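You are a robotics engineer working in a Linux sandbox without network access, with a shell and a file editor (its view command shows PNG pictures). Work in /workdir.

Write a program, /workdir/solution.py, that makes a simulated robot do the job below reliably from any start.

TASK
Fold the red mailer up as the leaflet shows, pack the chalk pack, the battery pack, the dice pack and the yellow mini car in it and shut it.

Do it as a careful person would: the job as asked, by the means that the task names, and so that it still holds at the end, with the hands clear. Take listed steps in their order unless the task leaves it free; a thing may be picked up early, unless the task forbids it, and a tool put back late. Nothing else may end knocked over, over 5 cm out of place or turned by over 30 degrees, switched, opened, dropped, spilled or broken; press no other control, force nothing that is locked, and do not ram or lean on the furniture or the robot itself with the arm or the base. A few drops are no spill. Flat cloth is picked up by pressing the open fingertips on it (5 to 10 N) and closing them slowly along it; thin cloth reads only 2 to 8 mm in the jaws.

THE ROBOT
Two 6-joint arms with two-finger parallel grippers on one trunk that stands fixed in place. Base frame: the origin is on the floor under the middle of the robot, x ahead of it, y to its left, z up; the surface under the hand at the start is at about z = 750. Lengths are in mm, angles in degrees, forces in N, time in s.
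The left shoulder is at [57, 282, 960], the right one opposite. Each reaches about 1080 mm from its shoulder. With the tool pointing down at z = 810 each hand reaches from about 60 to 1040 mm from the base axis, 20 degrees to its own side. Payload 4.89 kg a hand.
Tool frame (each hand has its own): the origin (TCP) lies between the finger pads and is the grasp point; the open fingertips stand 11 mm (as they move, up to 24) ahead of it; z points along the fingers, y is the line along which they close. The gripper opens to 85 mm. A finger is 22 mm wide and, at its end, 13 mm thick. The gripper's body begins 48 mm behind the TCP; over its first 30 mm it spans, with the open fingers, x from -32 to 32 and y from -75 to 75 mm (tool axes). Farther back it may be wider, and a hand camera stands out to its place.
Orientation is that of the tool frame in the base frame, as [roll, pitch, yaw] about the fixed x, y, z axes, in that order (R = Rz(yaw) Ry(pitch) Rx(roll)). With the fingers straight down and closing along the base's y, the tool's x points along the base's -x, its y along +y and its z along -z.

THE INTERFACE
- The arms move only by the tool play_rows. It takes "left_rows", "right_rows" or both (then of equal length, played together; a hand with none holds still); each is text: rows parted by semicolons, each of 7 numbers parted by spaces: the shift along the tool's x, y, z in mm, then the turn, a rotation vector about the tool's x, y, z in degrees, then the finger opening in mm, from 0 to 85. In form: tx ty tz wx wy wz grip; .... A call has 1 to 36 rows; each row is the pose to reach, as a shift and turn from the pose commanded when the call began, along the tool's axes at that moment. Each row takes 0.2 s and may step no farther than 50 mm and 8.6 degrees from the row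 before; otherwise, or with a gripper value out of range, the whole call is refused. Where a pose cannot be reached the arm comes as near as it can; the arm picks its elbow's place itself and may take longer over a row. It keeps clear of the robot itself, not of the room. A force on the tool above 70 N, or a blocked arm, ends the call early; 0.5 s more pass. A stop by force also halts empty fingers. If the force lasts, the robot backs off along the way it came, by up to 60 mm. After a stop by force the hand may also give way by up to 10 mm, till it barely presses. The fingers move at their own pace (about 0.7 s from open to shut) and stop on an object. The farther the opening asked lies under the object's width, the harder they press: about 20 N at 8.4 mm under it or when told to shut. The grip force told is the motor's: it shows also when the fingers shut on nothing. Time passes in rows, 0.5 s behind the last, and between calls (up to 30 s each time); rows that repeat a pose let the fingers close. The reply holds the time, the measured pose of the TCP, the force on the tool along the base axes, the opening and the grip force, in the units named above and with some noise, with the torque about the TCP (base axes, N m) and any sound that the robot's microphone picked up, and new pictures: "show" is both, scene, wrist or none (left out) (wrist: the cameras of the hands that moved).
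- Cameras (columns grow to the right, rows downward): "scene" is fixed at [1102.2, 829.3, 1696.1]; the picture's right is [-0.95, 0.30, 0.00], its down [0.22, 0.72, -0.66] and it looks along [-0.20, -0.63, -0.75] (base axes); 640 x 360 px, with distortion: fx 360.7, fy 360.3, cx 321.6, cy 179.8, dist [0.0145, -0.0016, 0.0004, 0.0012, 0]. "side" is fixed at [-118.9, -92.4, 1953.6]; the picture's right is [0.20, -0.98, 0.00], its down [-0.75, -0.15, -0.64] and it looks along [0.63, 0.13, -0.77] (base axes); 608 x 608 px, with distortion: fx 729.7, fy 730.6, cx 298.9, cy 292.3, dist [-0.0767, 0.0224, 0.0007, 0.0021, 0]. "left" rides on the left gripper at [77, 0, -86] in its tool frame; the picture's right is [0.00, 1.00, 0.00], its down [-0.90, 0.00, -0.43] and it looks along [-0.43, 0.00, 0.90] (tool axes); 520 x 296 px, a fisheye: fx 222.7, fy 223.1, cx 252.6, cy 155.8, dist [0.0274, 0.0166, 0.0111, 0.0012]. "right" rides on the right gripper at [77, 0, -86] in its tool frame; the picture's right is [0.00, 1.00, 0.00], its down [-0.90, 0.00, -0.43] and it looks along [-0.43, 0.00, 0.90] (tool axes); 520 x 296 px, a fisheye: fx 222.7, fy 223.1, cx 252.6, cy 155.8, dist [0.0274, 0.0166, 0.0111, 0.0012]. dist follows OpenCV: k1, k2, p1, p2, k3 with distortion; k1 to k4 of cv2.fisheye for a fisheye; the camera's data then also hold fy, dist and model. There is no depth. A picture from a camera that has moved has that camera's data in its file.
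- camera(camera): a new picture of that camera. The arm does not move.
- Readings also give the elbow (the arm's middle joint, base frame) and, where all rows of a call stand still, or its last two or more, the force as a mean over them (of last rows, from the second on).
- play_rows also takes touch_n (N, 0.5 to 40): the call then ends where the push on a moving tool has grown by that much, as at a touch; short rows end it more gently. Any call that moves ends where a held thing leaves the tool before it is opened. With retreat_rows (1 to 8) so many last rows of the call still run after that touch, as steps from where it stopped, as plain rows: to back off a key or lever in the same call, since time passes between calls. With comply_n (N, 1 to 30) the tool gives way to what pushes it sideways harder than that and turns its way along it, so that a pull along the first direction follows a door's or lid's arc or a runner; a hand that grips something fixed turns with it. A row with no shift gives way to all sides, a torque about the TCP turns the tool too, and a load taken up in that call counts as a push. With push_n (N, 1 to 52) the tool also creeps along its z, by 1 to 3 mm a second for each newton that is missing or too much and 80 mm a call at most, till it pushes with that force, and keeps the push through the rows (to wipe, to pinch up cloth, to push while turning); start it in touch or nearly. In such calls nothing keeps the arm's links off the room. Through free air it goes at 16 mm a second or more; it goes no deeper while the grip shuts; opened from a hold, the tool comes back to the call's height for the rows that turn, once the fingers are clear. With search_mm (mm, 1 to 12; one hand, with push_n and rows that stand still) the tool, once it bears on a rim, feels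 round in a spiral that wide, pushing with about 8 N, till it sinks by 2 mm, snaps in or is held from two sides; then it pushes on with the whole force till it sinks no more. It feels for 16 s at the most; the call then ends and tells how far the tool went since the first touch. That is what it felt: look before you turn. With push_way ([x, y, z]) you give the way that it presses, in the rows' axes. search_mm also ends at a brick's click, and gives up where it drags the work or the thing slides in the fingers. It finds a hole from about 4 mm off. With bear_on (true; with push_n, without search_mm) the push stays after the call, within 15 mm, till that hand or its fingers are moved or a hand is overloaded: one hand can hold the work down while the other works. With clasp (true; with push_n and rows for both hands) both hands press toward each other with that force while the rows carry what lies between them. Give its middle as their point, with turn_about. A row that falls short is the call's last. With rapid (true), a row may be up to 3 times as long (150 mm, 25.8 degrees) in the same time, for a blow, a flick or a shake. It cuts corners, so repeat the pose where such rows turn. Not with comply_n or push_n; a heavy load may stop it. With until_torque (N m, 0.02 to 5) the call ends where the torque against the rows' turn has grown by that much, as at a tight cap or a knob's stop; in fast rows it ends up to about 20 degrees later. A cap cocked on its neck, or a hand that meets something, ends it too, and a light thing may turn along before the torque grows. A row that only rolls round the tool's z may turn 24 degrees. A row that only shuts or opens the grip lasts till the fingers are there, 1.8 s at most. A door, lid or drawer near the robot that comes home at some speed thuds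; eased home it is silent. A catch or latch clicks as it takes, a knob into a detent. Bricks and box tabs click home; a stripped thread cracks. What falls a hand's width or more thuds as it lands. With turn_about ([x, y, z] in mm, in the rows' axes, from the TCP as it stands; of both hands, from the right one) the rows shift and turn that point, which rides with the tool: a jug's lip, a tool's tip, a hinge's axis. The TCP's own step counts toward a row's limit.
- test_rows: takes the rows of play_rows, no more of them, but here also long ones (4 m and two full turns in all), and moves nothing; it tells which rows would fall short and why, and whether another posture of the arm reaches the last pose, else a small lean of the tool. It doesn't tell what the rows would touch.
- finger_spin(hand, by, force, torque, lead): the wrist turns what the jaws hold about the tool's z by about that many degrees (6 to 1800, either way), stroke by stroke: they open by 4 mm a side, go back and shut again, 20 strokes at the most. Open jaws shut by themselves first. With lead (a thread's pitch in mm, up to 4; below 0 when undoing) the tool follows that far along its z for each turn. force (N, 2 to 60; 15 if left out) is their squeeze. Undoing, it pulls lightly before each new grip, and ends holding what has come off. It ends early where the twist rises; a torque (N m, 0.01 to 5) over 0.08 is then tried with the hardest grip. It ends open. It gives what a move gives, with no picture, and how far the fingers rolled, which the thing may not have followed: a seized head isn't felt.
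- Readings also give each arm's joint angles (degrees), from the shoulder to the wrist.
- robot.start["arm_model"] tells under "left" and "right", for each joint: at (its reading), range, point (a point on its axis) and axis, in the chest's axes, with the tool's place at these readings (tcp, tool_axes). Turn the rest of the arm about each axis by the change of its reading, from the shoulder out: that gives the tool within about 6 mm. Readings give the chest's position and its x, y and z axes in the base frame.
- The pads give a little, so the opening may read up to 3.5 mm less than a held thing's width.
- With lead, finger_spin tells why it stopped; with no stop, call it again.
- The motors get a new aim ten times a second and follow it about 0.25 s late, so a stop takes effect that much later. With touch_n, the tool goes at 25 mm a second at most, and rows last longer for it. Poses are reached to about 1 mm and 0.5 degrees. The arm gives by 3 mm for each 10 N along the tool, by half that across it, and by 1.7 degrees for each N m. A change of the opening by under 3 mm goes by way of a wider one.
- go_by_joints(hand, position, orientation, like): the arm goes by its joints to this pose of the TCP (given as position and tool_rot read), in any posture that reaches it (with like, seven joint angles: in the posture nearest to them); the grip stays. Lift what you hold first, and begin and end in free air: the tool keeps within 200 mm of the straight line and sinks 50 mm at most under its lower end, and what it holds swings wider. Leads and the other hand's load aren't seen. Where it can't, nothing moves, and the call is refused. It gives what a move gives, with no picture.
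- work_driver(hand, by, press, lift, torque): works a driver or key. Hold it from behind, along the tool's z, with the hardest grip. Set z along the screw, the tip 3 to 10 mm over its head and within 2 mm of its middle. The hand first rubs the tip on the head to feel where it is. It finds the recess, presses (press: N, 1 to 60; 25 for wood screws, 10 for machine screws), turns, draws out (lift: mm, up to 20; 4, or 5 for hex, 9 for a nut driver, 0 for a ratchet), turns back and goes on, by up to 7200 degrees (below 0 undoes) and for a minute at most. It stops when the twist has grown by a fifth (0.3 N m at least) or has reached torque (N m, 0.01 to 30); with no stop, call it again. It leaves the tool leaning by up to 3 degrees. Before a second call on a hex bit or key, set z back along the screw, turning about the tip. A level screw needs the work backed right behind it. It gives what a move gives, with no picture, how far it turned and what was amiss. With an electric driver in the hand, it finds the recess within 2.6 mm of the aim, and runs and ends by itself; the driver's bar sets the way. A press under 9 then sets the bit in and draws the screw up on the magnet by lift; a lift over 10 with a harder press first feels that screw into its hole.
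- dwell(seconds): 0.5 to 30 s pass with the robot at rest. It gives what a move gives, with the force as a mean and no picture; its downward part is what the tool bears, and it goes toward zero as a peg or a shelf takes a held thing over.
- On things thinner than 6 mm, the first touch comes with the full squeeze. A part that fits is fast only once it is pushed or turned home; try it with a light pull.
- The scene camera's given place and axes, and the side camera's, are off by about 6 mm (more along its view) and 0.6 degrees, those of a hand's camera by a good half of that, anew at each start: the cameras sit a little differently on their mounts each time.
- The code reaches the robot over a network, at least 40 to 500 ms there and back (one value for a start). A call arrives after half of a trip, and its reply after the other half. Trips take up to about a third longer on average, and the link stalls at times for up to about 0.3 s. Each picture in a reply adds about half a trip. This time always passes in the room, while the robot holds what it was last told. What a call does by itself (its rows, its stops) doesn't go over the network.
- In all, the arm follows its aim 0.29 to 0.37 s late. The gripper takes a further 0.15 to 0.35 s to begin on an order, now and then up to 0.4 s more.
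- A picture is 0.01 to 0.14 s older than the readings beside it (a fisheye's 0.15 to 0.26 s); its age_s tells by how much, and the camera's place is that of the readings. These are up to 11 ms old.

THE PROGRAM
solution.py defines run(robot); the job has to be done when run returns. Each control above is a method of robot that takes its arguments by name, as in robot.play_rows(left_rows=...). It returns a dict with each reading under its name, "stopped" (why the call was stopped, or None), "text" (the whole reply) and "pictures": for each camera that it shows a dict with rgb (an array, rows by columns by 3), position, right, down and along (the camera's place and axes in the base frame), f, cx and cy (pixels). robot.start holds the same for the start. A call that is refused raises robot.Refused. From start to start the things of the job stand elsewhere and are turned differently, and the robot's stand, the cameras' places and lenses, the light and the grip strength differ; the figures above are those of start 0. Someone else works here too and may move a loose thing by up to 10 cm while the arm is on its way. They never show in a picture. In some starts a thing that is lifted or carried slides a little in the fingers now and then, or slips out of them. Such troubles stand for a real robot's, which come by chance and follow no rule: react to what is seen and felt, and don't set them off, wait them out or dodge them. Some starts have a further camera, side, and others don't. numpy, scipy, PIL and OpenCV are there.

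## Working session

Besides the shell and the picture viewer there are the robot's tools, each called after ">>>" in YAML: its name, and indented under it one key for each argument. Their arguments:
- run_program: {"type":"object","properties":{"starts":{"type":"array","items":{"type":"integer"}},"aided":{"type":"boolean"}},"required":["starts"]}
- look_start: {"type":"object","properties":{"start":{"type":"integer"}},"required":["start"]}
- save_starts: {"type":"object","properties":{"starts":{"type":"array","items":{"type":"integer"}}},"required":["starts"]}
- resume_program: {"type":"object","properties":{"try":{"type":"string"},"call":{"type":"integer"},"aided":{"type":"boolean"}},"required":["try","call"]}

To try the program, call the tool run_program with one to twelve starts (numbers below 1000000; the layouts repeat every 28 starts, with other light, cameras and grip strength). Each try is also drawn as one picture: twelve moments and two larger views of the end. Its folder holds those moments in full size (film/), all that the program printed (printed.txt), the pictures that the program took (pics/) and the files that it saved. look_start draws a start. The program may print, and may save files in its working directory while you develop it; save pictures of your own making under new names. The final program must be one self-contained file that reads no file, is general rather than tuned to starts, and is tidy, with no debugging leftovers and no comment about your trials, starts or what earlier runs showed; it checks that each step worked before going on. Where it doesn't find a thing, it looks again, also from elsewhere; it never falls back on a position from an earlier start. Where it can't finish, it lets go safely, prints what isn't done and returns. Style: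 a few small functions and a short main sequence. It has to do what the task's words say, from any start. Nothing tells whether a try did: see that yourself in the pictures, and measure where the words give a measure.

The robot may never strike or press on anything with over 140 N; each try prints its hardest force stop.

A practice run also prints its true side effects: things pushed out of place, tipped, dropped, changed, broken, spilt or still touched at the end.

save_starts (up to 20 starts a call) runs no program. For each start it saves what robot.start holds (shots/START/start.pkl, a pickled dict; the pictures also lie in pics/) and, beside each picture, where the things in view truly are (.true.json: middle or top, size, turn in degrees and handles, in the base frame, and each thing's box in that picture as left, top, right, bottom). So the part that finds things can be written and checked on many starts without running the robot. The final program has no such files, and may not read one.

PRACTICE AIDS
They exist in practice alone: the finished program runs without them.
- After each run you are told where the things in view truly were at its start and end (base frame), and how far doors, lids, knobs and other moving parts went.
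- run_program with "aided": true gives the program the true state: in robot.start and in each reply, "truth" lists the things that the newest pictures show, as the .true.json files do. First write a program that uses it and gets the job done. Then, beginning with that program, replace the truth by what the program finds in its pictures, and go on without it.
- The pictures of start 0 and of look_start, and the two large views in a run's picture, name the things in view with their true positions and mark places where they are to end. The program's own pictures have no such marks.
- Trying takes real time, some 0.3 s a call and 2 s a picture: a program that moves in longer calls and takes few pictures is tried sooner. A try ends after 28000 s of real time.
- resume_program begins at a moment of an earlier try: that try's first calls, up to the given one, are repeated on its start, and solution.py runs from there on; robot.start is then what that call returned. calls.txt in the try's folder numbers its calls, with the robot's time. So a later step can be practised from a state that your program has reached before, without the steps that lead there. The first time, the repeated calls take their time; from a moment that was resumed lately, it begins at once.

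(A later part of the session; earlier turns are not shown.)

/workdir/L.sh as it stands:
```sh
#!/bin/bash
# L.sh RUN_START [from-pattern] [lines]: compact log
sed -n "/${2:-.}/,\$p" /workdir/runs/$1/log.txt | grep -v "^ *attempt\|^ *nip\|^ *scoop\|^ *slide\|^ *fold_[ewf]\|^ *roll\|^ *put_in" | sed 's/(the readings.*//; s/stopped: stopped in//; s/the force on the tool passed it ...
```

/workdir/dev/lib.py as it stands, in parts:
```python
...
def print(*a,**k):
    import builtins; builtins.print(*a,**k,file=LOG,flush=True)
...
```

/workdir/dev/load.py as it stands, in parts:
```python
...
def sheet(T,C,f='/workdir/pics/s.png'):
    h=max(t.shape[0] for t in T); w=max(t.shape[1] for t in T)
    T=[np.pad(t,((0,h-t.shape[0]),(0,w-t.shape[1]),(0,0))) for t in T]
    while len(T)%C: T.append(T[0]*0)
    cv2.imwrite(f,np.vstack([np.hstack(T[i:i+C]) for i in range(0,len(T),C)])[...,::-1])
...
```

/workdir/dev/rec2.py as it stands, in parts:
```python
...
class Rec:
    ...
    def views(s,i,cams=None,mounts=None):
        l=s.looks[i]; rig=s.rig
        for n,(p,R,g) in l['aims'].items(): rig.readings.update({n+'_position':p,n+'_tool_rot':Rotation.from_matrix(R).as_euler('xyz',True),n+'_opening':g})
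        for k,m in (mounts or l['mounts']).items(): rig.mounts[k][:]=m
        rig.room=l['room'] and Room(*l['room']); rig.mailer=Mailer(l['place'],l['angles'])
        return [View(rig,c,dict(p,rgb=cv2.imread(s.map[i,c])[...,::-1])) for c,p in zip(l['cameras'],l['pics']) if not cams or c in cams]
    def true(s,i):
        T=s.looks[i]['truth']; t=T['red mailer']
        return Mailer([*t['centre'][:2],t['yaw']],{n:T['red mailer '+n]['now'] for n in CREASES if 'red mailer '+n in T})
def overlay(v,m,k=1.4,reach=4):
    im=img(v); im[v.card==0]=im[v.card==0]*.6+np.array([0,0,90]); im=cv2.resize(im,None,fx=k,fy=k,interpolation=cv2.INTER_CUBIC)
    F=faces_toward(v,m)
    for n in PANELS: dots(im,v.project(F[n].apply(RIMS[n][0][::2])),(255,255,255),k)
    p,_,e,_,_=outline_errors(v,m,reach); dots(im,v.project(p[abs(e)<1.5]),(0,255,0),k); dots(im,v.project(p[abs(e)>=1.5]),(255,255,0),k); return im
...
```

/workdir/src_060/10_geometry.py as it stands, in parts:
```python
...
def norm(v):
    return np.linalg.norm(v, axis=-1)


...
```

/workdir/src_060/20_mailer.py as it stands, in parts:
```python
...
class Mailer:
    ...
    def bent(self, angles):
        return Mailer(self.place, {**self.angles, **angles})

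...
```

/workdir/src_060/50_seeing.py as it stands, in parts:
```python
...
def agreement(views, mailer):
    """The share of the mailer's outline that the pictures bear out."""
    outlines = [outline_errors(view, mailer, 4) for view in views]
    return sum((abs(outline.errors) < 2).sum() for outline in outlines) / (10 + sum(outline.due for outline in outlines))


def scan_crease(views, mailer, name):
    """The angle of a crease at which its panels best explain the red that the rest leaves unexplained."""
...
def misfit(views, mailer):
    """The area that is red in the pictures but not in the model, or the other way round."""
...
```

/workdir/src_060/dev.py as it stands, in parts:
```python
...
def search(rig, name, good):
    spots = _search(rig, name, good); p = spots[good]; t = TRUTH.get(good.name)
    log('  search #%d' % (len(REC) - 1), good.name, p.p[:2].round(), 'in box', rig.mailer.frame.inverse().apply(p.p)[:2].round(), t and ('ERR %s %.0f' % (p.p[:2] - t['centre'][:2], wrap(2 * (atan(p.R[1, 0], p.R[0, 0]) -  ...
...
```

```bash
cd /workdir; sed -n 270,410p src/50_seeing.py; cat dev/load.py; ls dev
```

```text
def linearised(view, mailer, reach):
    """Outline errors, and how they change with the place, the creases and the mounts of the cameras."""
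    points, panel, errors, slopes, _ = outline_errors(view, mailer, reach)
    frame, poses, camera = mailer.frame, folded(mailer.angles), view.pose

    def turning(axis, pivot):
        return dot(slopes, np.cross(np.radians(axis), points - pivot))

    columns = [slopes[:, 0], slopes[:, 1], turning(Z, frame.p)]
    for name in CREASES:
        pose, moved = frame @ poses[name], np.isin(panel, [list(PANELS).index(far) for far in carried_by(name)])
        columns.append(moved * turning(pose.R @ np.cross(PANELS[name].out, Z), pose.apply(PANELS[name].hinge + Z * CARD / 2)))
    mount = np.array([*(-slopes @ axis for axis in camera.R.T), *(-turning(axis, camera.p) for axis in camera.R.T)])
    columns += [column * (name == view.camera) for name in CAMERAS for column in mount]
    return errors, np.array(columns).T


def fit_outline(views, mailer, doubt, mounts=None, reaches=(8, 5, 3, 3)):
    """Move the mailer till its outline lies on the pictures' red edges.

    The doubt says how far each crease may be off.  Mounts that are given are set right in the same go.
    """
    mount_doubt = np.hstack([vec(6, 6, 9, .6, .6, .6) * (1 if name == "scene" else .55) for name in CAMERAS])
    spread = np.r_[40, 40, 15, [doubt[name] for name in CREASES], mount_doubt * (1 if mounts else 1e-4)]
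    gone = np.zeros(len(spread))
    for reach in reaches:
        errors, slopes = (np.concatenate(parts) for parts in zip(*(linearised(view, mailer, reach) for view in views)))
        step, weights = 0 * gone, np.ones(len(errors))
        for scale in (4, 2, 1, 1, 1):
            weighted = slopes.T * weights / 4
            step = np.linalg.solve(weighted @ slopes + np.diag(spread ** -2.), weighted @ errors - gone / spread ** 2)
            weights = 1 / (1 + ((errors - slopes @ step) / scale) ** 2) ** 2
        gone += step
        mailer.place = mailer.place + step[:3]
        mailer.angles = {name: mailer.angles[name] + change for name, change in zip(CREASES, step[3:])}
        for name, change in zip(CAMERAS if mounts else (), step[-18:].reshape(3, 6)):
            mounts[name] += change


def agreement(views, mailer):
    """The share of the mailer's outline that the pictures bear out."""
    outlines = [outline_errors(view, mailer, 4) for view in views]
    return sum((abs(outline.errors) < 2).sum() for outline in outlines) / (10 + sum(outline.due for outline in outlines))


def scan_crease(views, mailer, name):
    """The angle of a crease at which its panels best explain the red that the rest leaves unexplained."""
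    moving, poses, now = carried_by(name), folded(mailer.angles), mailer.angles[name]
    crease = mailer.frame @ poses[name] @ Pose(PANELS[name].hinge + Z * CARD / 2, np.eye(3))
    relative = {far: crease.inverse() @ mailer.frame @ poses[far] for far in moving}
    angles = np.r_[now, np.arange(0 if PANELS[name].parent == "base" else -72, 125, 6)]
    spins = (crease.R @ turn(np.cross(PANELS[name].out, Z), angles - now)).swapaxes(1, 2)
    points = crease.p + np.vstack([relative[far].apply(FINE[far]) for far in moving]) @ spins
    normals = np.vstack([np.tile(relative[far].R[:, 2], (len(FINE[far]), 1)) for far in moving]) @ spins
    area = 0
    for view in views:
        rays = unit(points - view.pose.p)
        bare = ~shows(view, mailer, rays, [other for other in PANELS if other not in moving])
        area = area + 64 * (view.sample(view.card, points) * bare * abs(dot(rays, normals))).sum(1)
    return angles[np.argmax(area - 250 * (angles != now) - 4 * abs(angles - now))]


def misfit(views, mailer):
    """The area that is red in the pictures but not in the model, or the other way round."""
    middle, area = mailer.frame.apply(vec(0, 60, 30)), 0
    for view in views:
        rays, card = view.rays()[::3, ::3], view.card[::3, ::3]
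        near = (card != 0) & (norm(np.cross(rays, middle - view.pose.p)) < 450)
        wrong = shows(view, mailer, rays[near]) != (card[near] > 0)
        area += wrong.sum() * (3 * norm(middle - view.pose.p) / view.lens["f"]) ** 2
    return area


def measure_mailer(views, guesses, loose):
    """The mailer as the pictures show it, and how well they agree with it.

    Earlier guesses and simpler readings of the pictures are kept unless a later one fits clearly better.
    """
    def fitted(guess, scan):
        mailer = guess.bent({})
        doubt = {name: 10 if name in loose else 3 if abs(angle) > 3 else .5 for name, angle in guess.angles.items()}
        for _ in range(2 if scan else 0):
            for name in loose:
                mailer.angles[name] = scan_crease(views, mailer, name)
        fit_outline(views, mailer, doubt)
        return mailer

    def searched(span, step):
        return (Mailer(best_place(overlap(views, guess), guess.place, span, step)[0], guess.angles) for guess in guesses)

    best, least, share = None, np.inf, 0
    for starts in (guesses, searched((140, 140, 40), (20, 20, 10)), searched((280, 280, 180), (35, 35, 15))):
        for guess, scan in itertools.product(starts, (False, True)[:1 + bool(loose)]):
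            mailer = fitted(guess, scan)
            area = misfit(views, mailer)
            if area < least - 700:
                best, least, share = mailer, area, agreement(views, mailer)
        if share > .55:
            break
    return best, share


# ---------------------------------------------------------------- finding the goods

Good = namedtuple("Good", "name size hues saturation set_down shove_to")
GOODS = (Good("chalk pack", (74, 33, 17), (95, 155), .15, -30, -61),
         Good("battery pack", (54, 31, 17), (250, 305), .17, 0, -28),
         Good("dice pack", (68, 20, 19), (208, 242), .26, 20, -2),
         Good("yellow mini car", (68, 29, 21), (39, 64), .57, 40, None))


def spot_good(view, room, good):
    """Where this view shows a good on the table or the board, with x along it, or None."""
    def on_level(pixels, floor):
        level = Pose(Z * (TABLE + floor + .65 * good.size[2]), np.eye(3))
        return np.stack([*pierce(level, view.pose.p, view.rays(pixels)), np.full(len(pixels), TABLE)], -1)

    hue, saturation, value = cv2.cvtColor(view.rgb.astype(np.float32), cv2.COLOR_RGB2HSV).transpose(2, 0, 1)
    coloured = (good.hues[0] < hue) & (hue < good.hues[1]) & (saturation > good.saturation) & (value > .2)
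    scale = view.lens["f"] / max(view.pose.p[2] - TABLE, 120)
    specks, _ = ndimage.label(coloured & ~view.hidden, np.ones((3, 3)))
    coloured = (specks > 0) & (np.bincount(specks.ravel())[specks] > 30 * scale ** 2)
    patches, _ = ndimage.label(ndimage.binary_dilation(coloured, iterations=int(2 + 9 * scale)))
    best = (.3, None)
    for label, box in enumerate(ndimage.find_objects(patches), 1):
        pixels = (np.argwhere(coloured[box] & (patches[box] == label)) + (box[0].start, box[1].start))[:, ::-1] * 1.0
        middle = on_level(pixels.mean(0)[None], BOARD[2])
        if len(pixels) < 10 or not -12 < on_table(*room.table).inverse().apply(middle[0])[1] < DEPTH:
            continue
        on_board = block(on_table(*room.board), BOARD).distance(middle)[0] < 0
        centre, sides, angle = cv2.minAreaRect(on_level(pixels, BOARD[2] * on_board)[:, :2].astype(np.float32))
        ratios = np.sort(sides)[::-1] / good.size[:2] + 1e-6
        likeness = np.prod(np.minimum(ratios, 1 / ratios))
        if likeness > best[0]:
            best = (likeness, on_table(*centre, angle + 90 * (sides[1] > sides[0])))
    return best[1]
import glob,sys,pickle,json,time
sys.path.insert(0,'/workdir/src')
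exec(''.join(open(f).read() for f in sorted(glob.glob('/workdir/src/[1-9]*.py'))))
from fake import Fake,truth
np.set_printoptions(precision=1, suppress=True, linewidth=200)
def sheet(T,C,f='/workdir/pics/s.png'):
    h=max(t.shape[0] for t in T); w=max(t.shape[1] for t in T)
    T=[np.pad(t,((0,h-t.shape[0]),(0,w-t.shape[1]),(0,0))) for t in T]
    while len(T)%C: T.append(T[0]*0)
    cv2.imwrite(f,np.vstack([np.hstack(T[i:i+C]) for i in range(0,len(T),C)])[...,::-1])
def img(v): return np.ascontiguousarray(np.clip(255*(v.rgb*.55)**.8,0,255).astype(np.uint8))
def dots(im,uv,c,k=1):
    for u,w in np.reshape(uv,(-1,2)):
        if abs(u)<1e4 and abs(w)<1e4: cv2.circle(im,(int(round((u+.5)*k*8-4)),int(round((w+.5)*k*8-4))),6,c,-1,cv2.LINE_AA,3)
arm_b.pkl
e1.py
e10.py
e11.py
e12.py
e13.py
e14.py
e15.py
e16.py
e17.py
e18.py
e19.py
e2.py
e3.py
e4.py
e5.py
e6.py
e7.py
e8.py
e9.py
ed.py
goodviews.pkl
hue.pkl
kin.py
lib.py
load.py
maps.py
mk.sh
outl.npy
rec.py
rec2.py
room0.py
rooms.pkl
s0_14.pkl
s0_2.pkl
s6.py
sheet.py
show.sh
st1.py
t_14.py
t_arm.py
t_arm2.py
t_arm3.py
t_arm4.py
t_b.py
t_best.py
t_cal.py
t_card.py
t_dis.py
t_g2.py
t_g3.py
t_good.py
t_goods2.py
t_goods3.py
t_goods4.py
t_greedy.py
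t_grips.py
t_hit.py
t_hue.py
t_m14.py
t_map.py
t_out.py
t_ov.py
t_pins.py
t_plan.py
t_room.py
t_s0.py
t_tab.py
t_terms.py
t_top.py
t_trk.py
t_ua.py
t_v.py
t_way.py
t_wb.py
t_why.py
trk.pkl
vis.py
```

```bash
cd /workdir; ls runs/061_start93/pics | grep png | sed -n 1,200p | tr '\n' ' ' | cut -c1-1500; echo; cat dev/t_trk.py | head -50; cat src/fake.py; python - <<'E'
import pickle
R=pickle.load(open('runs/061_start93/looks.pkl','rb'))
for i in range(21,27):
    T=R[i]['truth']; print(i,R[i]['call'],{k[11:]:round(v['now'],1) for k,v in T.items() if 'now' in v}, T['red mailer']['centre'],T['red mailer'].get('tilt'))
print(T['red mailer right back ear'])
E
```

```text
000_left.png 000_right.png 000_scene.png 000_side.png 002_scene.png 003_left.png 004_right.png 015_left.png 021_left.png 030_right.png 036_right.png 041_left.png 042_right.png 044_scene.png 049_scene.png 050_left.png 051_right.png 063_scene.png 064_left.png 065_right.png 076_scene.png 077_left.png 078_right.png 090_scene.png 091_left.png 092_right.png 110_scene.png 111_left.png 112_right.png 116_scene.png 117_left.png 118_right.png 127_scene.png 128_left.png 129_right.png 140_scene.png 141_left.png 142_right.png 151_scene.png 152_left.png 153_right.png 171_scene.png 172_left.png 173_right.png 177_scene.png 178_left.png 179_right.png 189_scene.png 190_left.png 191_right.png 195_scene.png 196_left.png 197_right.png 207_scene.png 208_left.png 209_right.png 223_scene.png 224_left.png 225_right.png 230_scene.png 231_left.png 232_right.png 240_scene.png 241_left.png 242_right.png 251_scene.png 252_left.png 253_right.png 267_scene.png 268_left.png 269_right.png 276_scene.png 277_left.png 278_right.png 292_scene.png 293_left.png 294_right.png 299_scene.png 300_left.png 301_right.png 310_scene.png 311_left.png 312_right.png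 320_scene.png 321_left.png 322_right.png 335_scene.png 336_left.png 337_right.png 342_scene.png 343_left.png 344_right.png 354_scene.png 355_left.png 356_right.png 365_scene.png 366_left.png 367_right.png 373_scene.png 374_left.png 375_right.png 379_scene.png 380_left.png 381_right.png 404_scene.png 405_left.png 406_right.png 411_scene.png 412_left.png 413_right.pn

from rec import *
r=calibrated(sys.argv[1]); m=r.rig.mailer; rng=np.random.default_rng(0); out={}; settled=dict(m.angles); blind=len(sys.argv)>2
for i in range(6,len(r.looks)):
    V=r.views(i); T=r.true(i); t=time.time(); P=r.true(i-1)
    exp={n:T.angles[n]+rng.uniform(-8,8)*('top' not in n) for n in CREASES if abs(T.angles[n]-settled[n])>12}
    place=T.place+rng.uniform(-5,5,3) if norm(T.place-P.place)>30 else m.place
    G=[Mailer(place,{**settled,**exp})]*bool(exp)+[Mailer(place,settled)]
    if blind: G=G[::-1]
    m,q=measure_mailer(V,G,list(exp)); out[i]=(m.place,m.angles); settled.update({n:m.angles[n] for n in exp})
    if 'survey' in r.looks[i]['by'] or exp or norm((m.place-T.place))>2.2 or q<.6:
      print(i,r.looks[i]['by'].replace('look/','')[:11].ljust(11),'%.1fs q%.2f'%(time.time()-t,q),m.place-T.place,' '.join('%s%s=%.0f(%.0f)'%('*'*(n in exp),''.join(w[0] for w in n.split()),m.angles[n],T.angles[n]) for n in CREASES if abs(m.angles[n]-T.angles[n])>5 or n in exp))
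# kinematic stand-in for the robot: checks the program's logic offline
import pickle,json,glob,numpy as np
from scipy.spatial.transform import Rotation as Rot
def truth(s):
    T={}
    for f in glob.glob(f'/workdir/shots/{s}/pics/*true.json'):
        for t in json.load(open(f))['things']: T[t['name']]=t
    return T
class Fake:
    class Refused(Exception): pass
    def __init__(s,n):
        s.start=pickle.load(open(f'/workdir/shots/{n}/start.pkl','rb')); s.start['truth']=list(truth(n).values()); s.s={k:v for k,v in s.start.items() if k not in('truth',)}; s.s['text']=''; s.s['stopped']=None
    def play_rows(s,**a):
        for h in('left','right'):
            if h+'_rows' in a:
                rows=np.array([[float(v) for v in r.split()] for r in a[h+'_rows'].split(';')]); assert len(rows)<=36
                Rs=Rot.from_rotvec(np.vstack([[0,0,0],rows[:,3:6]]),degrees=True); assert np.degrees((Rs[:-1].inv()*Rs[1:]).magnitude()).max()<8.6
                assert np.linalg.norm(np.diff(np.vstack([[0,0,0],rows[:,:3]]),axis=0),axis=1).max()<50
                R=Rot.from_euler('xyz',s.s[h+'_tool_rot'],True); touch=a.get('touch_n',99)<10; r=rows[3 if touch and len(rows)>3 else -1]
                s.s[h+'_position']=np.array(s.s[h+'_position'])+R.apply(r[:3]); s.s[h+'_tool_rot']=(R*Rot.from_rotvec(r[3:6],degrees=True)).as_euler('xyz',True); s.s[h+'_opening']=r[6]
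                s.s['time_s']+=.2*len(rows)+.8
        return dict(s.s,stopped='touch' if touch else None)
    def test_rows(s,**a): return dict(text="every row is in reach")
    def dwell(s,seconds): s.s['time_s']+=seconds; return dict(s.s)
    def camera(s,camera): return dict(s.s)
21 173 {'right front ear': -38.7, 'right wall top': -0.0, 'right inner wall': -0.0, 'right outer wall': 0.1, 'right back ear': -41.8, 'front wall': 94.4, 'back wall': 84.9, 'right lid wing': -0.9, 'left front ear': -38.7, 'left outer wall': 0.2, 'lid': -20.5, 'left back ear': -41.8, 'left lid wing': 0.0, 'tuck flap': -0.8, 'left wall top': -0.0, 'left inner wall': -0.0} [743.0, 162.0, 751.0] 0
22 179 {'right front ear': -38.7, 'right wall top': -0.0, 'right inner wall': -0.0, 'right outer wall': 0.1, 'right back ear': -41.8, 'front wall': 94.4, 'back wall': 84.9, 'right lid wing': -0.9, 'left front ear': -38.7, 'left outer wall': 0.1, 'lid': -20.5, 'left back ear': -41.8, 'left lid wing': 0.0, 'tuck flap': -0.8, 'left wall top': -0.0, 'left inner wall': -0.0} [743.0, 162.0, 751.0] 0
23 188 {'right front ear': -38.7, 'right wall top': -0.0, 'right inner wall': -0.0, 'right outer wall': 0.1, 'right back ear': -41.8, 'front wall': 94.4, 'back wall': 84.9, 'right lid wing': -0.9, 'left front ear': -38.7, 'left outer wall': 0.1, 'lid': -20.5, 'left back ear': -41.8, 'left lid wing': 0.0, 'tuck flap': -0.8, 'left wall top': -0.0, 'left inner wall': -0.0} [744.0, 162.0, 751.0] 0
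24 198 {'right front ear': 90.1, 'right wall top': 0.3, 'right inner wall': -0.0, 'right outer wall': -0.0, 'right back ear': -41.7, 'front wall': 86.7, 'back wall': 84.9, 'right lid wing': -0.8, 'left front ear': -38.7, 'left outer wall': 0.1, 'lid': -20.5, 'left back ear': -41.8, 'left lid wing': 0.0, 'tuck flap': -0.8, 'left wall top': -0.0, 'left inner wall': -0.0} [745.0, 160.0, 751.0] 0
25 211 {'right front ear': 89.9, 'right wall top': 1.0, 'right inner wall': -0.0, 'right outer wall': 0.2, 'right back ear': -7.6, 'front wall': 86.7, 'back wall': 93.4, 'right lid wing': 1.1, 'left front ear': -38.7, 'left outer wall': 0.5, 'lid': -20.2, 'left back ear': -41.7, 'left lid wing': 0.0, 'tuck flap': -0.7, 'left wall top': -0.3, 'left inner wall': -0.0} [742.0, 182.0, 751.0] 0
26 217 {'right front ear': 89.9, 'right wall top': 1.0, 'right inner wall': -0.0, 'right outer wall': 0.2, 'right back ear': -7.6, 'front wall': 86.7, 'back wall': 93.4, 'right lid wing': 1.1, 'left front ear': -38.7, 'left outer wall': 0.5, 'lid': -20.2, 'left back ear': -41.7, 'left lid wing': 0.0, 'tuck flap': -0.7, 'left wall top': -0.3, 'left inner wall': -0.0} [742.0, 182.0, 751.0] 0
{'name': 'red mailer right back ear', 'centre': [627.0, 107.0, 780.0], 'handles': [[608.0, 101.0, 776.0]], 'moves': 'turns', 'axis': [0.01, -0.06, -1.0], 'pivot': [651.0, 114.0, 782.0], 'now': -7.6, 'shut_open': [90.0, 0.0]}
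```

```bash
cd /workdir; cat dev/rec.py dev/rec2.py; python - <<'E'
import cv2,numpy as np
P='runs/061_start93/pics/'
T=[cv2.imread(P+n) for n in ('207_scene.png','208_left.png','209_right.png')]
T[0]=cv2.resize(T[0][100:300,230:490],None,fx=2.5,fy=2.5)[:444]
T[1]=cv2.resize(T[1],None,fx=1.5,fy=1.5);T[2]=cv2.resize(T[2],None,fx=1.5,fy=1.5)
top=np.hstack([T[1],T[2]]); bot=np.pad(T[0],((0,0),(0,top.shape[1]-T[0].shape[1]),(0,0)))
cv2.imwrite('pics/s.png',np.vstack([top,bot]))
E
```

```text
from load import *
import os
class Rec:
    def __init__(s,run):
        s.dir=f'/workdir/runs/{run}'; s.looks=pickle.load(open(s.dir+'/looks.pkl','rb')); s.start=int(run.split('start')[1])
        s.files={c:sorted(glob.glob(f'{s.dir}/pics/*_{c}.png'),key=lambda f:int(os.path.basename(f).split('_')[0]))[1:] for c in CAMERAS}
        View.sights.clear(); s.rig=Rig(Fake(s.start if os.path.exists(f'/workdir/shots/{s.start}') else s.start%28))
    def pic(s,i,c):
        f=s.files[c][i]; p=json.load(open(f[:-4]+'.json')); p['rgb']=cv2.imread(f)[...,::-1]; p['model']=p.get('model','radial'); return p
    def views(s,i,cams=CAMERAS):
        for n,(p,R,g) in s.looks[i]['aims'].items(): s.rig.readings.update({n+'_position':p,n+'_tool_rot':Rotation.from_matrix(R).as_euler('xyz',True),n+'_opening':g})
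        return [View(s.rig,c,s.pic(i,c)) for c in cams]
    def true(s,i):
        T=s.looks[i]['truth']; t=T['red mailer']
        return Mailer([*t['centre'][:2],t['yaw']],{n:T['red mailer '+n]['now'] for n in CREASES if 'red mailer '+n in T})
def overlay(v,m,k=1.4,reach=4):
    im=img(v); im[v.card==0]=im[v.card==0]*.6+np.array([0,0,90]); im=cv2.resize(im,None,fx=k,fy=k,interpolation=cv2.INTER_CUBIC)
    F=faces_toward(v,m); 
    for n in PANELS: dots(im,v.project(F[n].apply(RIMS[n][0][::2])),(255,255,255),k)
    p,_,e,_,_=outline_errors(v,m,reach); dots(im,v.project(p[abs(e)<1.5]),(0,255,0),k); dots(im,v.project(p[abs(e)>=1.5]),(255,255,0),k); return im
def short(angles): return ' '.join('%s=%.0f' % (''.join(w[0] for w in k.split()), v) for k, v in angles.items() if abs(v) > 1.5)
def calibrated(run):
    r=Rec(run); rig=r.rig; rig.room,rig.mailer=find_room(r.views(0,['scene'])[0]); m=rig.mailer; flat=dict.fromkeys(CREASES,.01)
    V=r.views(1)+[r.views(i,['left'])[0] for i in (2,3)]+[r.views(i,['right'])[0] for i in (4,5)]
    m.place=best_place(overlap(V[1:],m),m.place,(60,60,8),(10,10,4))[0]
    fit_outline(V,m,flat,rig.mounts,(14,10,8,5,3,3)); print(m.place.round(2).tolist(),[round(float(np.median(abs(outline_errors(v,m,3)[2]))),2) for v in V],agreement(V,m))
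    rig.room,_=find_room(r.views(0,['scene'])[0]); return r
from load import *
import os
class Rec:
    def __init__(s,run):
        s.dir=f'/workdir/runs/{run}'; s.looks=pickle.load(open(s.dir+'/looks.pkl','rb')); s.start=int(run.split('start')[1])
        View.sights.clear(); View.casts.clear(); s.rig=Rig(Fake(s.start if os.path.exists(f'/workdir/shots/{s.start}') else s.start%28))
        s.files={}
        for f in glob.glob(s.dir+'/pics/*.json'):
            if 'true' in f: continue
            j=json.load(open(f)); c=f[:-5].split('_')[-1]; s.files.setdefault(c,[]).append((int(os.path.basename(f).split('_')[0]),f[:-5]+'.png',j))
        for c in s.files: s.files[c].sort(key=lambda t:t[0])
        s.map={}; pos={c:1 for c in s.files}
        for i,l in enumerate(s.looks):
            for c,p in zip(l['cameras'],l['pics']):
                k=pos[c]
                while k<len(s.files[c]) and not(np.allclose(s.files[c][k][2]['position'],p['position'],atol=.06) and abs(s.files[c][k][2].get('age_s',0)-p.get('age_s',0))<.006): k+=1
                if k<len(s.files[c]): s.map[i,c]=s.files[c][k][1]; pos[c]=k+1
        for i,l in enumerate(s.looks):
            if l['cameras']==list(CAMERAS) and (i,'left') in s.map:
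                n=int(os.path.basename(s.map[i,'left']).split('_')[0]); s.map[i,'scene']=[f for k,f,_ in s.files['scene'] if k<=n][-1]
        s.views(0)
    def views(s,i,cams=None,mounts=None):
        l=s.looks[i]; rig=s.rig
        for n,(p,R,g) in l['aims'].items(): rig.readings.update({n+'_position':p,n+'_tool_rot':Rotation.from_matrix(R).as_euler('xyz',True),n+'_opening':g})
        for k,m in (mounts or l['mounts']).items(): rig.mounts[k][:]=m
        rig.room=l['room'] and Room(*l['room']); rig.mailer=Mailer(l['place'],l['angles'])
        return [View(rig,c,dict(p,rgb=cv2.imread(s.map[i,c])[...,::-1])) for c,p in zip(l['cameras'],l['pics']) if not cams or c in cams]
    def true(s,i):
        T=s.looks[i]['truth']; t=T['red mailer']
        return Mailer([*t['centre'][:2],t['yaw']],{n:T['red mailer '+n]['now'] for n in CREASES if 'red mailer '+n in T})
def overlay(v,m,k=1.4,reach=4):
    im=img(v); im[v.card==0]=im[v.card==0]*.6+np.array([0,0,90]); im=cv2.resize(im,None,fx=k,fy=k,interpolation=cv2.INTER_CUBIC)
    F=faces_toward(v,m)
    for n in PANELS: dots(im,v.project(F[n].apply(RIMS[n][0][::2])),(255,255,255),k)
    p,_,e,_,_=outline_errors(v,m,reach); dots(im,v.project(p[abs(e)<1.5]),(0,255,0),k); dots(im,v.project(p[abs(e)>=1.5]),(255,255,0),k); return im
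def draw_room(v,room,k=1.4):
    im=cv2.resize(img(v),None,fx=k,fy=k,interpolation=cv2.INTER_CUBIC); line=np.arange(-900,900,20)[:,None]*X; F=on_table(*room.table)
    dots(im,v.project(F.apply(line)),(255,255,0),k); dots(im,v.project(F.apply(line+DEPTH*Y)),(0,255,255),k)
    a,b=rim_pairs(SHEET,(0,)); dots(im,v.project(leaflet_sheet(room.leaflet).apply(a)),(0,255,0),k)
    a,b=rim_pairs(BOARD,(0,)); dots(im,v.project(on_table(*room.board).apply(a+9*Z)),(255,0,255),k); return im
```

View /workdir/pics/s.png

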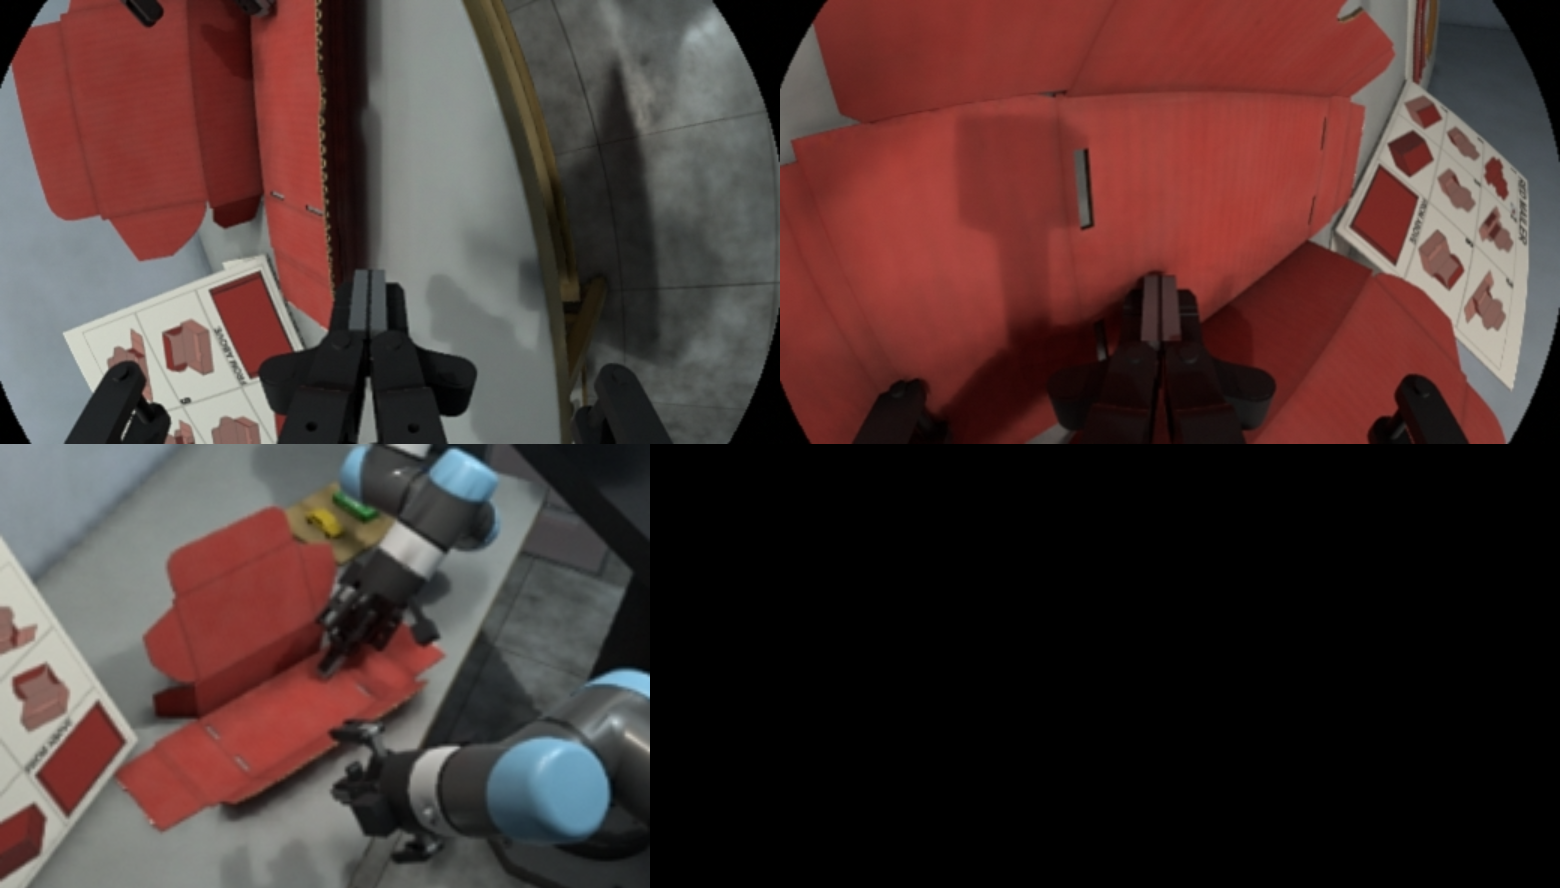

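```bash
cd /workdir/dev; cat > /tmp/t1.py <<'E'
from rec2 import *
r=Rec('061_start93'); 
ims=[]
for i in (25,27):
    V=r.views(i); T=r.true(i); E=T.bent({'right back ear':88})
    print(i,[ (round(misfit([v],T)),round(misfit([v],E))) for v in V], scan_crease(V,E,'right back ear'), agreement(V,T), agreement(V,E))
    ims+=[overlay(v,T,1.2) for v in V[1:]]
sheet(ims,2)
E
OMP_NUM_THREADS=1 PYTHONPATH=. python /tmp/t1.py
```

```text
Traceback (most recent call last):
  File "/tmp/t1.py", line 1, in <module>
    from rec2 import *
  File "/workdir/dev/rec2.py", line 1, in <module>
    from load import *
  File "/workdir/dev/load.py", line 3, in <module>
    exec(''.join(open(f).read() for f in sorted(glob.glob('/workdir/src/[1-9]*.py'))))
    ~~~~^^^^^^^^^^^^^^^^^^^^^^^^^^^^^^^^^^^^^^^^^^^^^^^^^^^^^^^^^^^^^^^^^^^^^^^^^^^^^^
  File "<string>", line 12, in <module>
ModuleNotFoundError: No module named 'cv2'
```

View /workdir/pics/s.png

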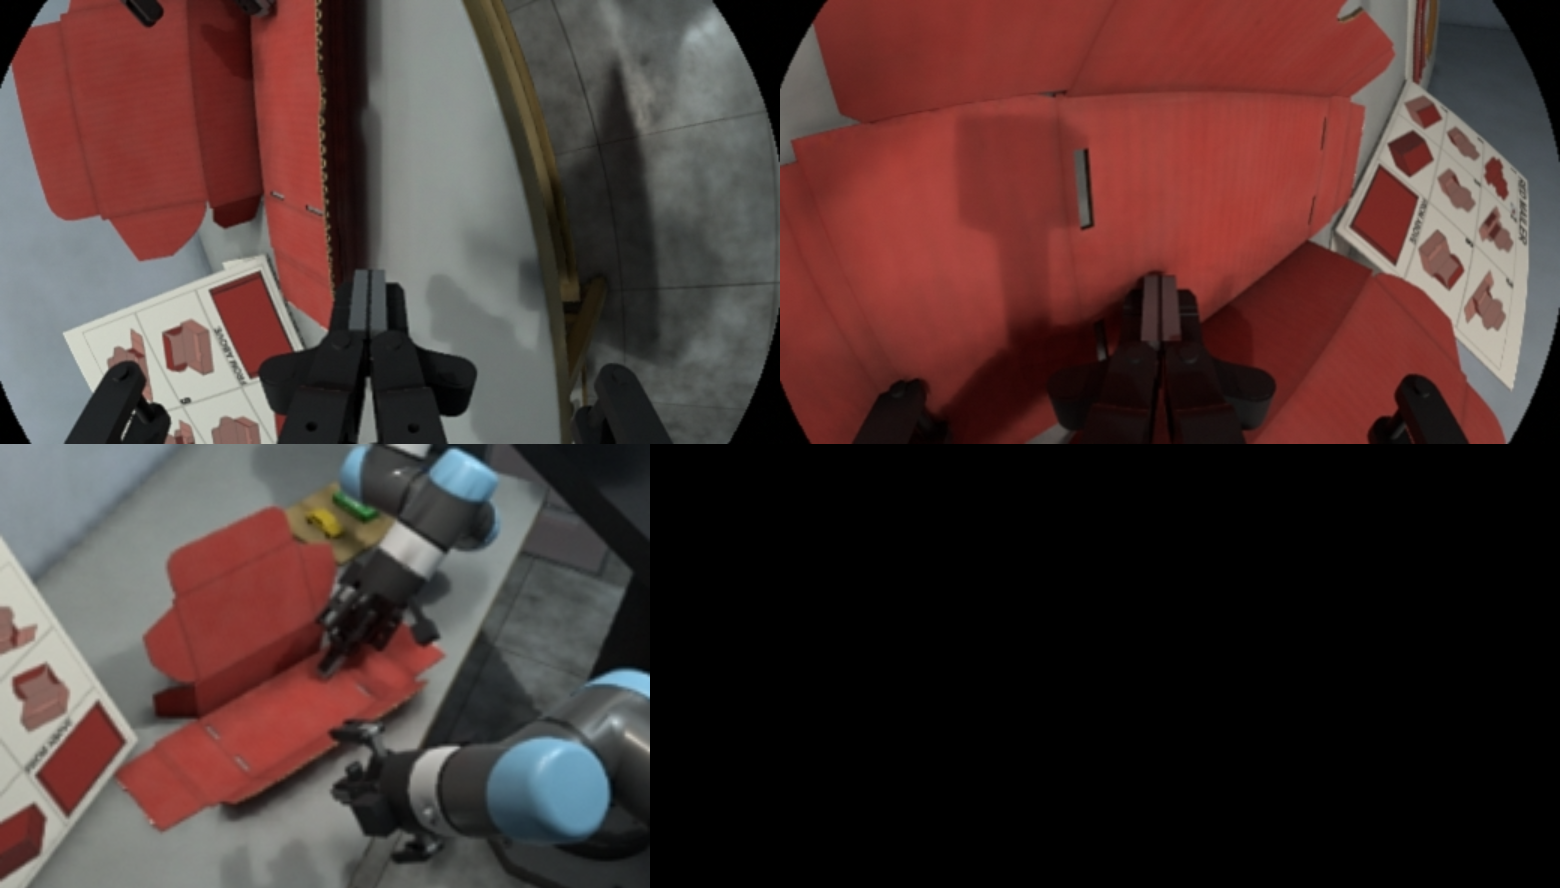

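```bash
cd /workdir/dev; OMP_NUM_THREADS=1 PYTHONPATH=.:$PYTHONPATH python /tmp/t1.py
```

```text
25 [(5085, 5710), (6176, 7619), (4900, 5107)] -6 0.874439461883408 0.8306332842415317
27 [(3141, 3331), (5675, 7055), (2836, 3368)] -6 0.8590604026845637 0.81282722513089
```

View /workdir/pics/s.png

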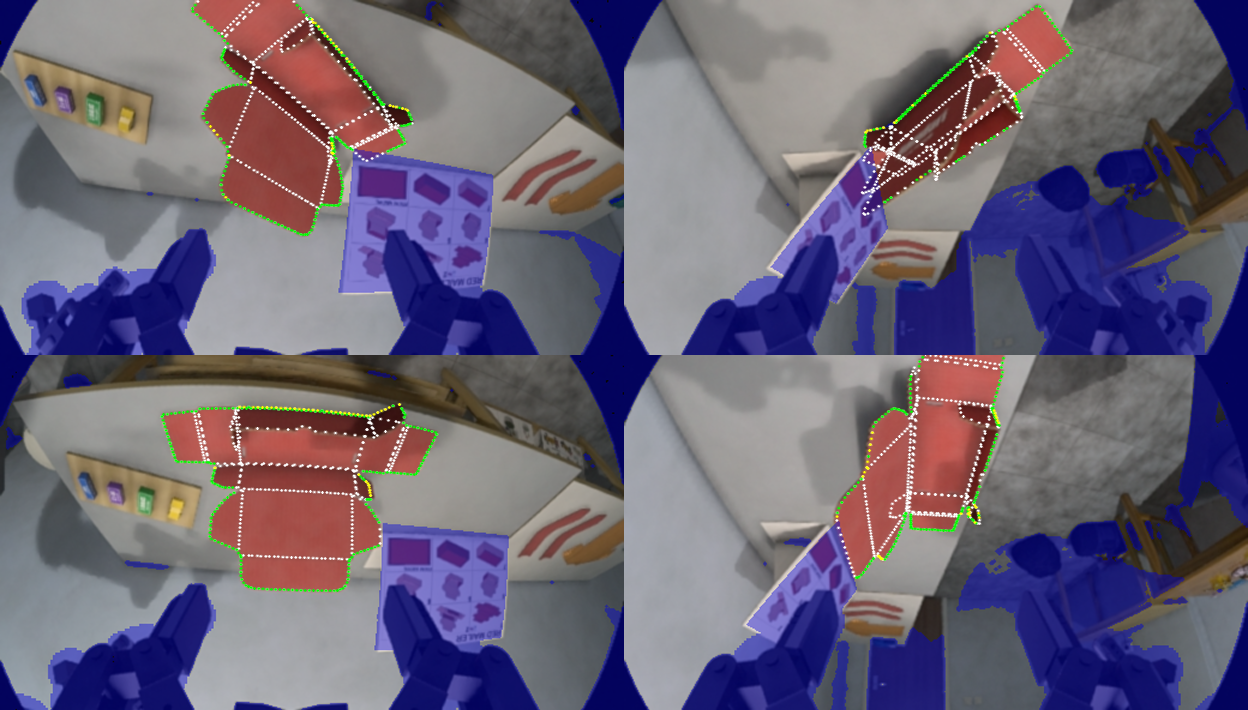

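```bash
cd /workdir; grep -A1 "FOLD THE FRONT WALL way" runs/05[0-9]*/log.txt runs/06*/log.txt | grep -v "^--" | sed 's#runs/##; s#/log.txt##' | awk '/FRONT WALL/{if(p)print p; p=$1" "$6" "$7} /TROUBLE/{p=p" TROUBLE"} END{print p}' | sed 's/:FOLD//' | awk '{k=$2" "$4; c[k]++; s[k]=s[k]" "$1} END{for(k in c)print k,c[k],substr(s[k],1,150)}'; echo; python - <<'E'
import glob,re,numpy as np
F=[]
for f in glob.glob('runs/05[0-9]*/trace.txt')+glob.glob('runs/06*/trace.txt'):
    L=[l for l in open(f) if ' fold_ears:' in l]
    for l in L:
        m=re.search(r'\*([LR]) \[([^]]*)\] F\[([^]]*)\] g([\d.]+)',l)
        if m:
            p=[float(x) for x in m.group(2).split()]; fo=[float(x) for x in m.group(3).split()]
            if abs(p[0])<95 and p[2]<25: F.append((round(np.linalg.norm(fo),1),f[5:-10],p[1]>0))
F.sort(reverse=True); print(len(F),F[:8])
E
for s in 88 67 90; do echo == $s; ./L.sh 061_start$s "" 200 170 | grep -v "move_mailer #\|search #\|snap\|veto" | grep -B2 -A3 TROUBLE; done
```

```text
12  7  059_start24 060_start52 061_start26 061_start88 061_start93 061_start97 061_start99
0  5  055_start11 055_start12 058_start39 058_start40 061_start68
13  2  058_start14 059_start68
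1  6  051_start28 051_start31 052_start53 052_start59 052_start79 054_start79
14  5  059_start24 059_start67 061_start67 061_start88 061_start93
3  2  051_start28 051_start31
16  3  055_start18 055_start21 055_start27
4  12  052_start32 052_start53 052_start56 054_start10 054_start15 054_start41 054_start6 054_start9 055_start11 055_start12 055_start30 058_start58
17  1  055_start30
18  3  055_start18 055_start21 055_start27
6  5  051_start29 051_start35 051_start36 052_start32 055_start30
8  12  051_start29 051_start36 051_start51 059_start16 059_start20 059_start26 060_start48 061_start101 061_start85 061_start89 061_start90 061_start94

174 [(np.float64(22.4), '061_start93', True), (np.float64(2.8), '058_start39', True), (np.float64(2.7), '058_start58', True), (np.float64(2.4), '054_start79', False), (np.float64(2.4), '054_start6', False), (np.float64(2.4), '052_start79', True), (np.float64(2.2), '061_start90', True), (np.float64(2.1), '059_start16', False)]
== 88
 survey #15 c118 [ 695. 305. -161.] .95 bw=92 l=-16 rbe=-45 lbe=-40 ERR [ 0.8 -0.8 0.6] TRUE bw=94 l=-18 rbe=-43 lbe=-43
FOLD THE FRONT WALL way 12 left c118 t263
  TROUBLE something is in the way of the holding hand c127
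 survey #17 c133 [ 707. 294. -170.] .95 fw=47 ERR [ 0.4 0.3 -0.2] TRUE fw=47 l=-24
FOLD THE FRONT WALL way 14 left c133 t298
 survey #20 c161 [ 707. 293. -171.] .92 fw=94 rfe=-43 lfe=-37 ERR [0.3 1.5 0.4] TRUE fw=95 l=-24 rfe=-40 lfe=-40
== 67
RAISE THE FRONT WALL way 96 left c21 t57
  TROUBLE the left arm was  row 5 (right hand):  70 N 
 survey #10 c61 [356. 507. -99.] .98 fw=7 ERR [-2.6 1. 0. ] TRUE fw=7
RAISE THE FRONT WALL way 98 left c61 t158
 survey #14 c101 [ 358. 506. -100.] .91 fw=47 ERR [-2.4 1.8 0.3] TRUE fw=46
--
 survey #54 c475 [477. 385. 52.] .86 fw=90 row=87 rwt=95 riw=88 ERR [-0.6 0.3 -0. ] TRUE fw=90 row=90 rwt=94 riw=85
FOLD THE RIGHT LID WING way 0 left c475 t1241
  TROUBLE the left arm was  row 5 (right hand):  70 N 
 survey #57 c506 [475. 387. 52.] .87 rlw=33 l=-21 ERR [-2.2 0.8 0.3] TRUE l=-21 rlw=34
FOLD THE RIGHT LID WING way 0 left c506 t1341
 survey #60 c537 [473. 388. 52.] .84 rlw=94 l=-20 ERR [-2.6 1.4 0.1] TRUE l=-20 rlw=97
--
 survey #62 c556 [373. 389. -88.] .75 ERR [0.4 0.9 0.2] TRUE 
FOLD THE LEFT LID WING way 0 left c556 t1523
  TROUBLE the right hand fell short c581
 survey #65 c588 [374. 390. -88.] .87 llw=94 l=-21 ERR [-0.6 1.8 0.1] TRUE l=-21 llw=95
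MOVE c588 t1629
  to [434.4 369.8 -37.9]
== 90
FOLD THE BACK WALL way 7 right c87 t201
 fold_back #16 c122 [ 784. 118. -148.] .93 ERR [-0.4 -2.3 -0.1] TRUE 
  TROUBLE the lid is still flat c125
 survey #17 c132 [ 783. 119. -148.] .97 rbe=-2 ERR [ 0.4 -1.4 -0.2] TRUE 
FOLD THE BACK WALL way 3 right c132 t271
 fold_back #21 c168 [ 782. 120. -149.] .88 bw=17 l=10 ERR [-0.6 -1.5 0.2] TRUE bw=16 l=12
```

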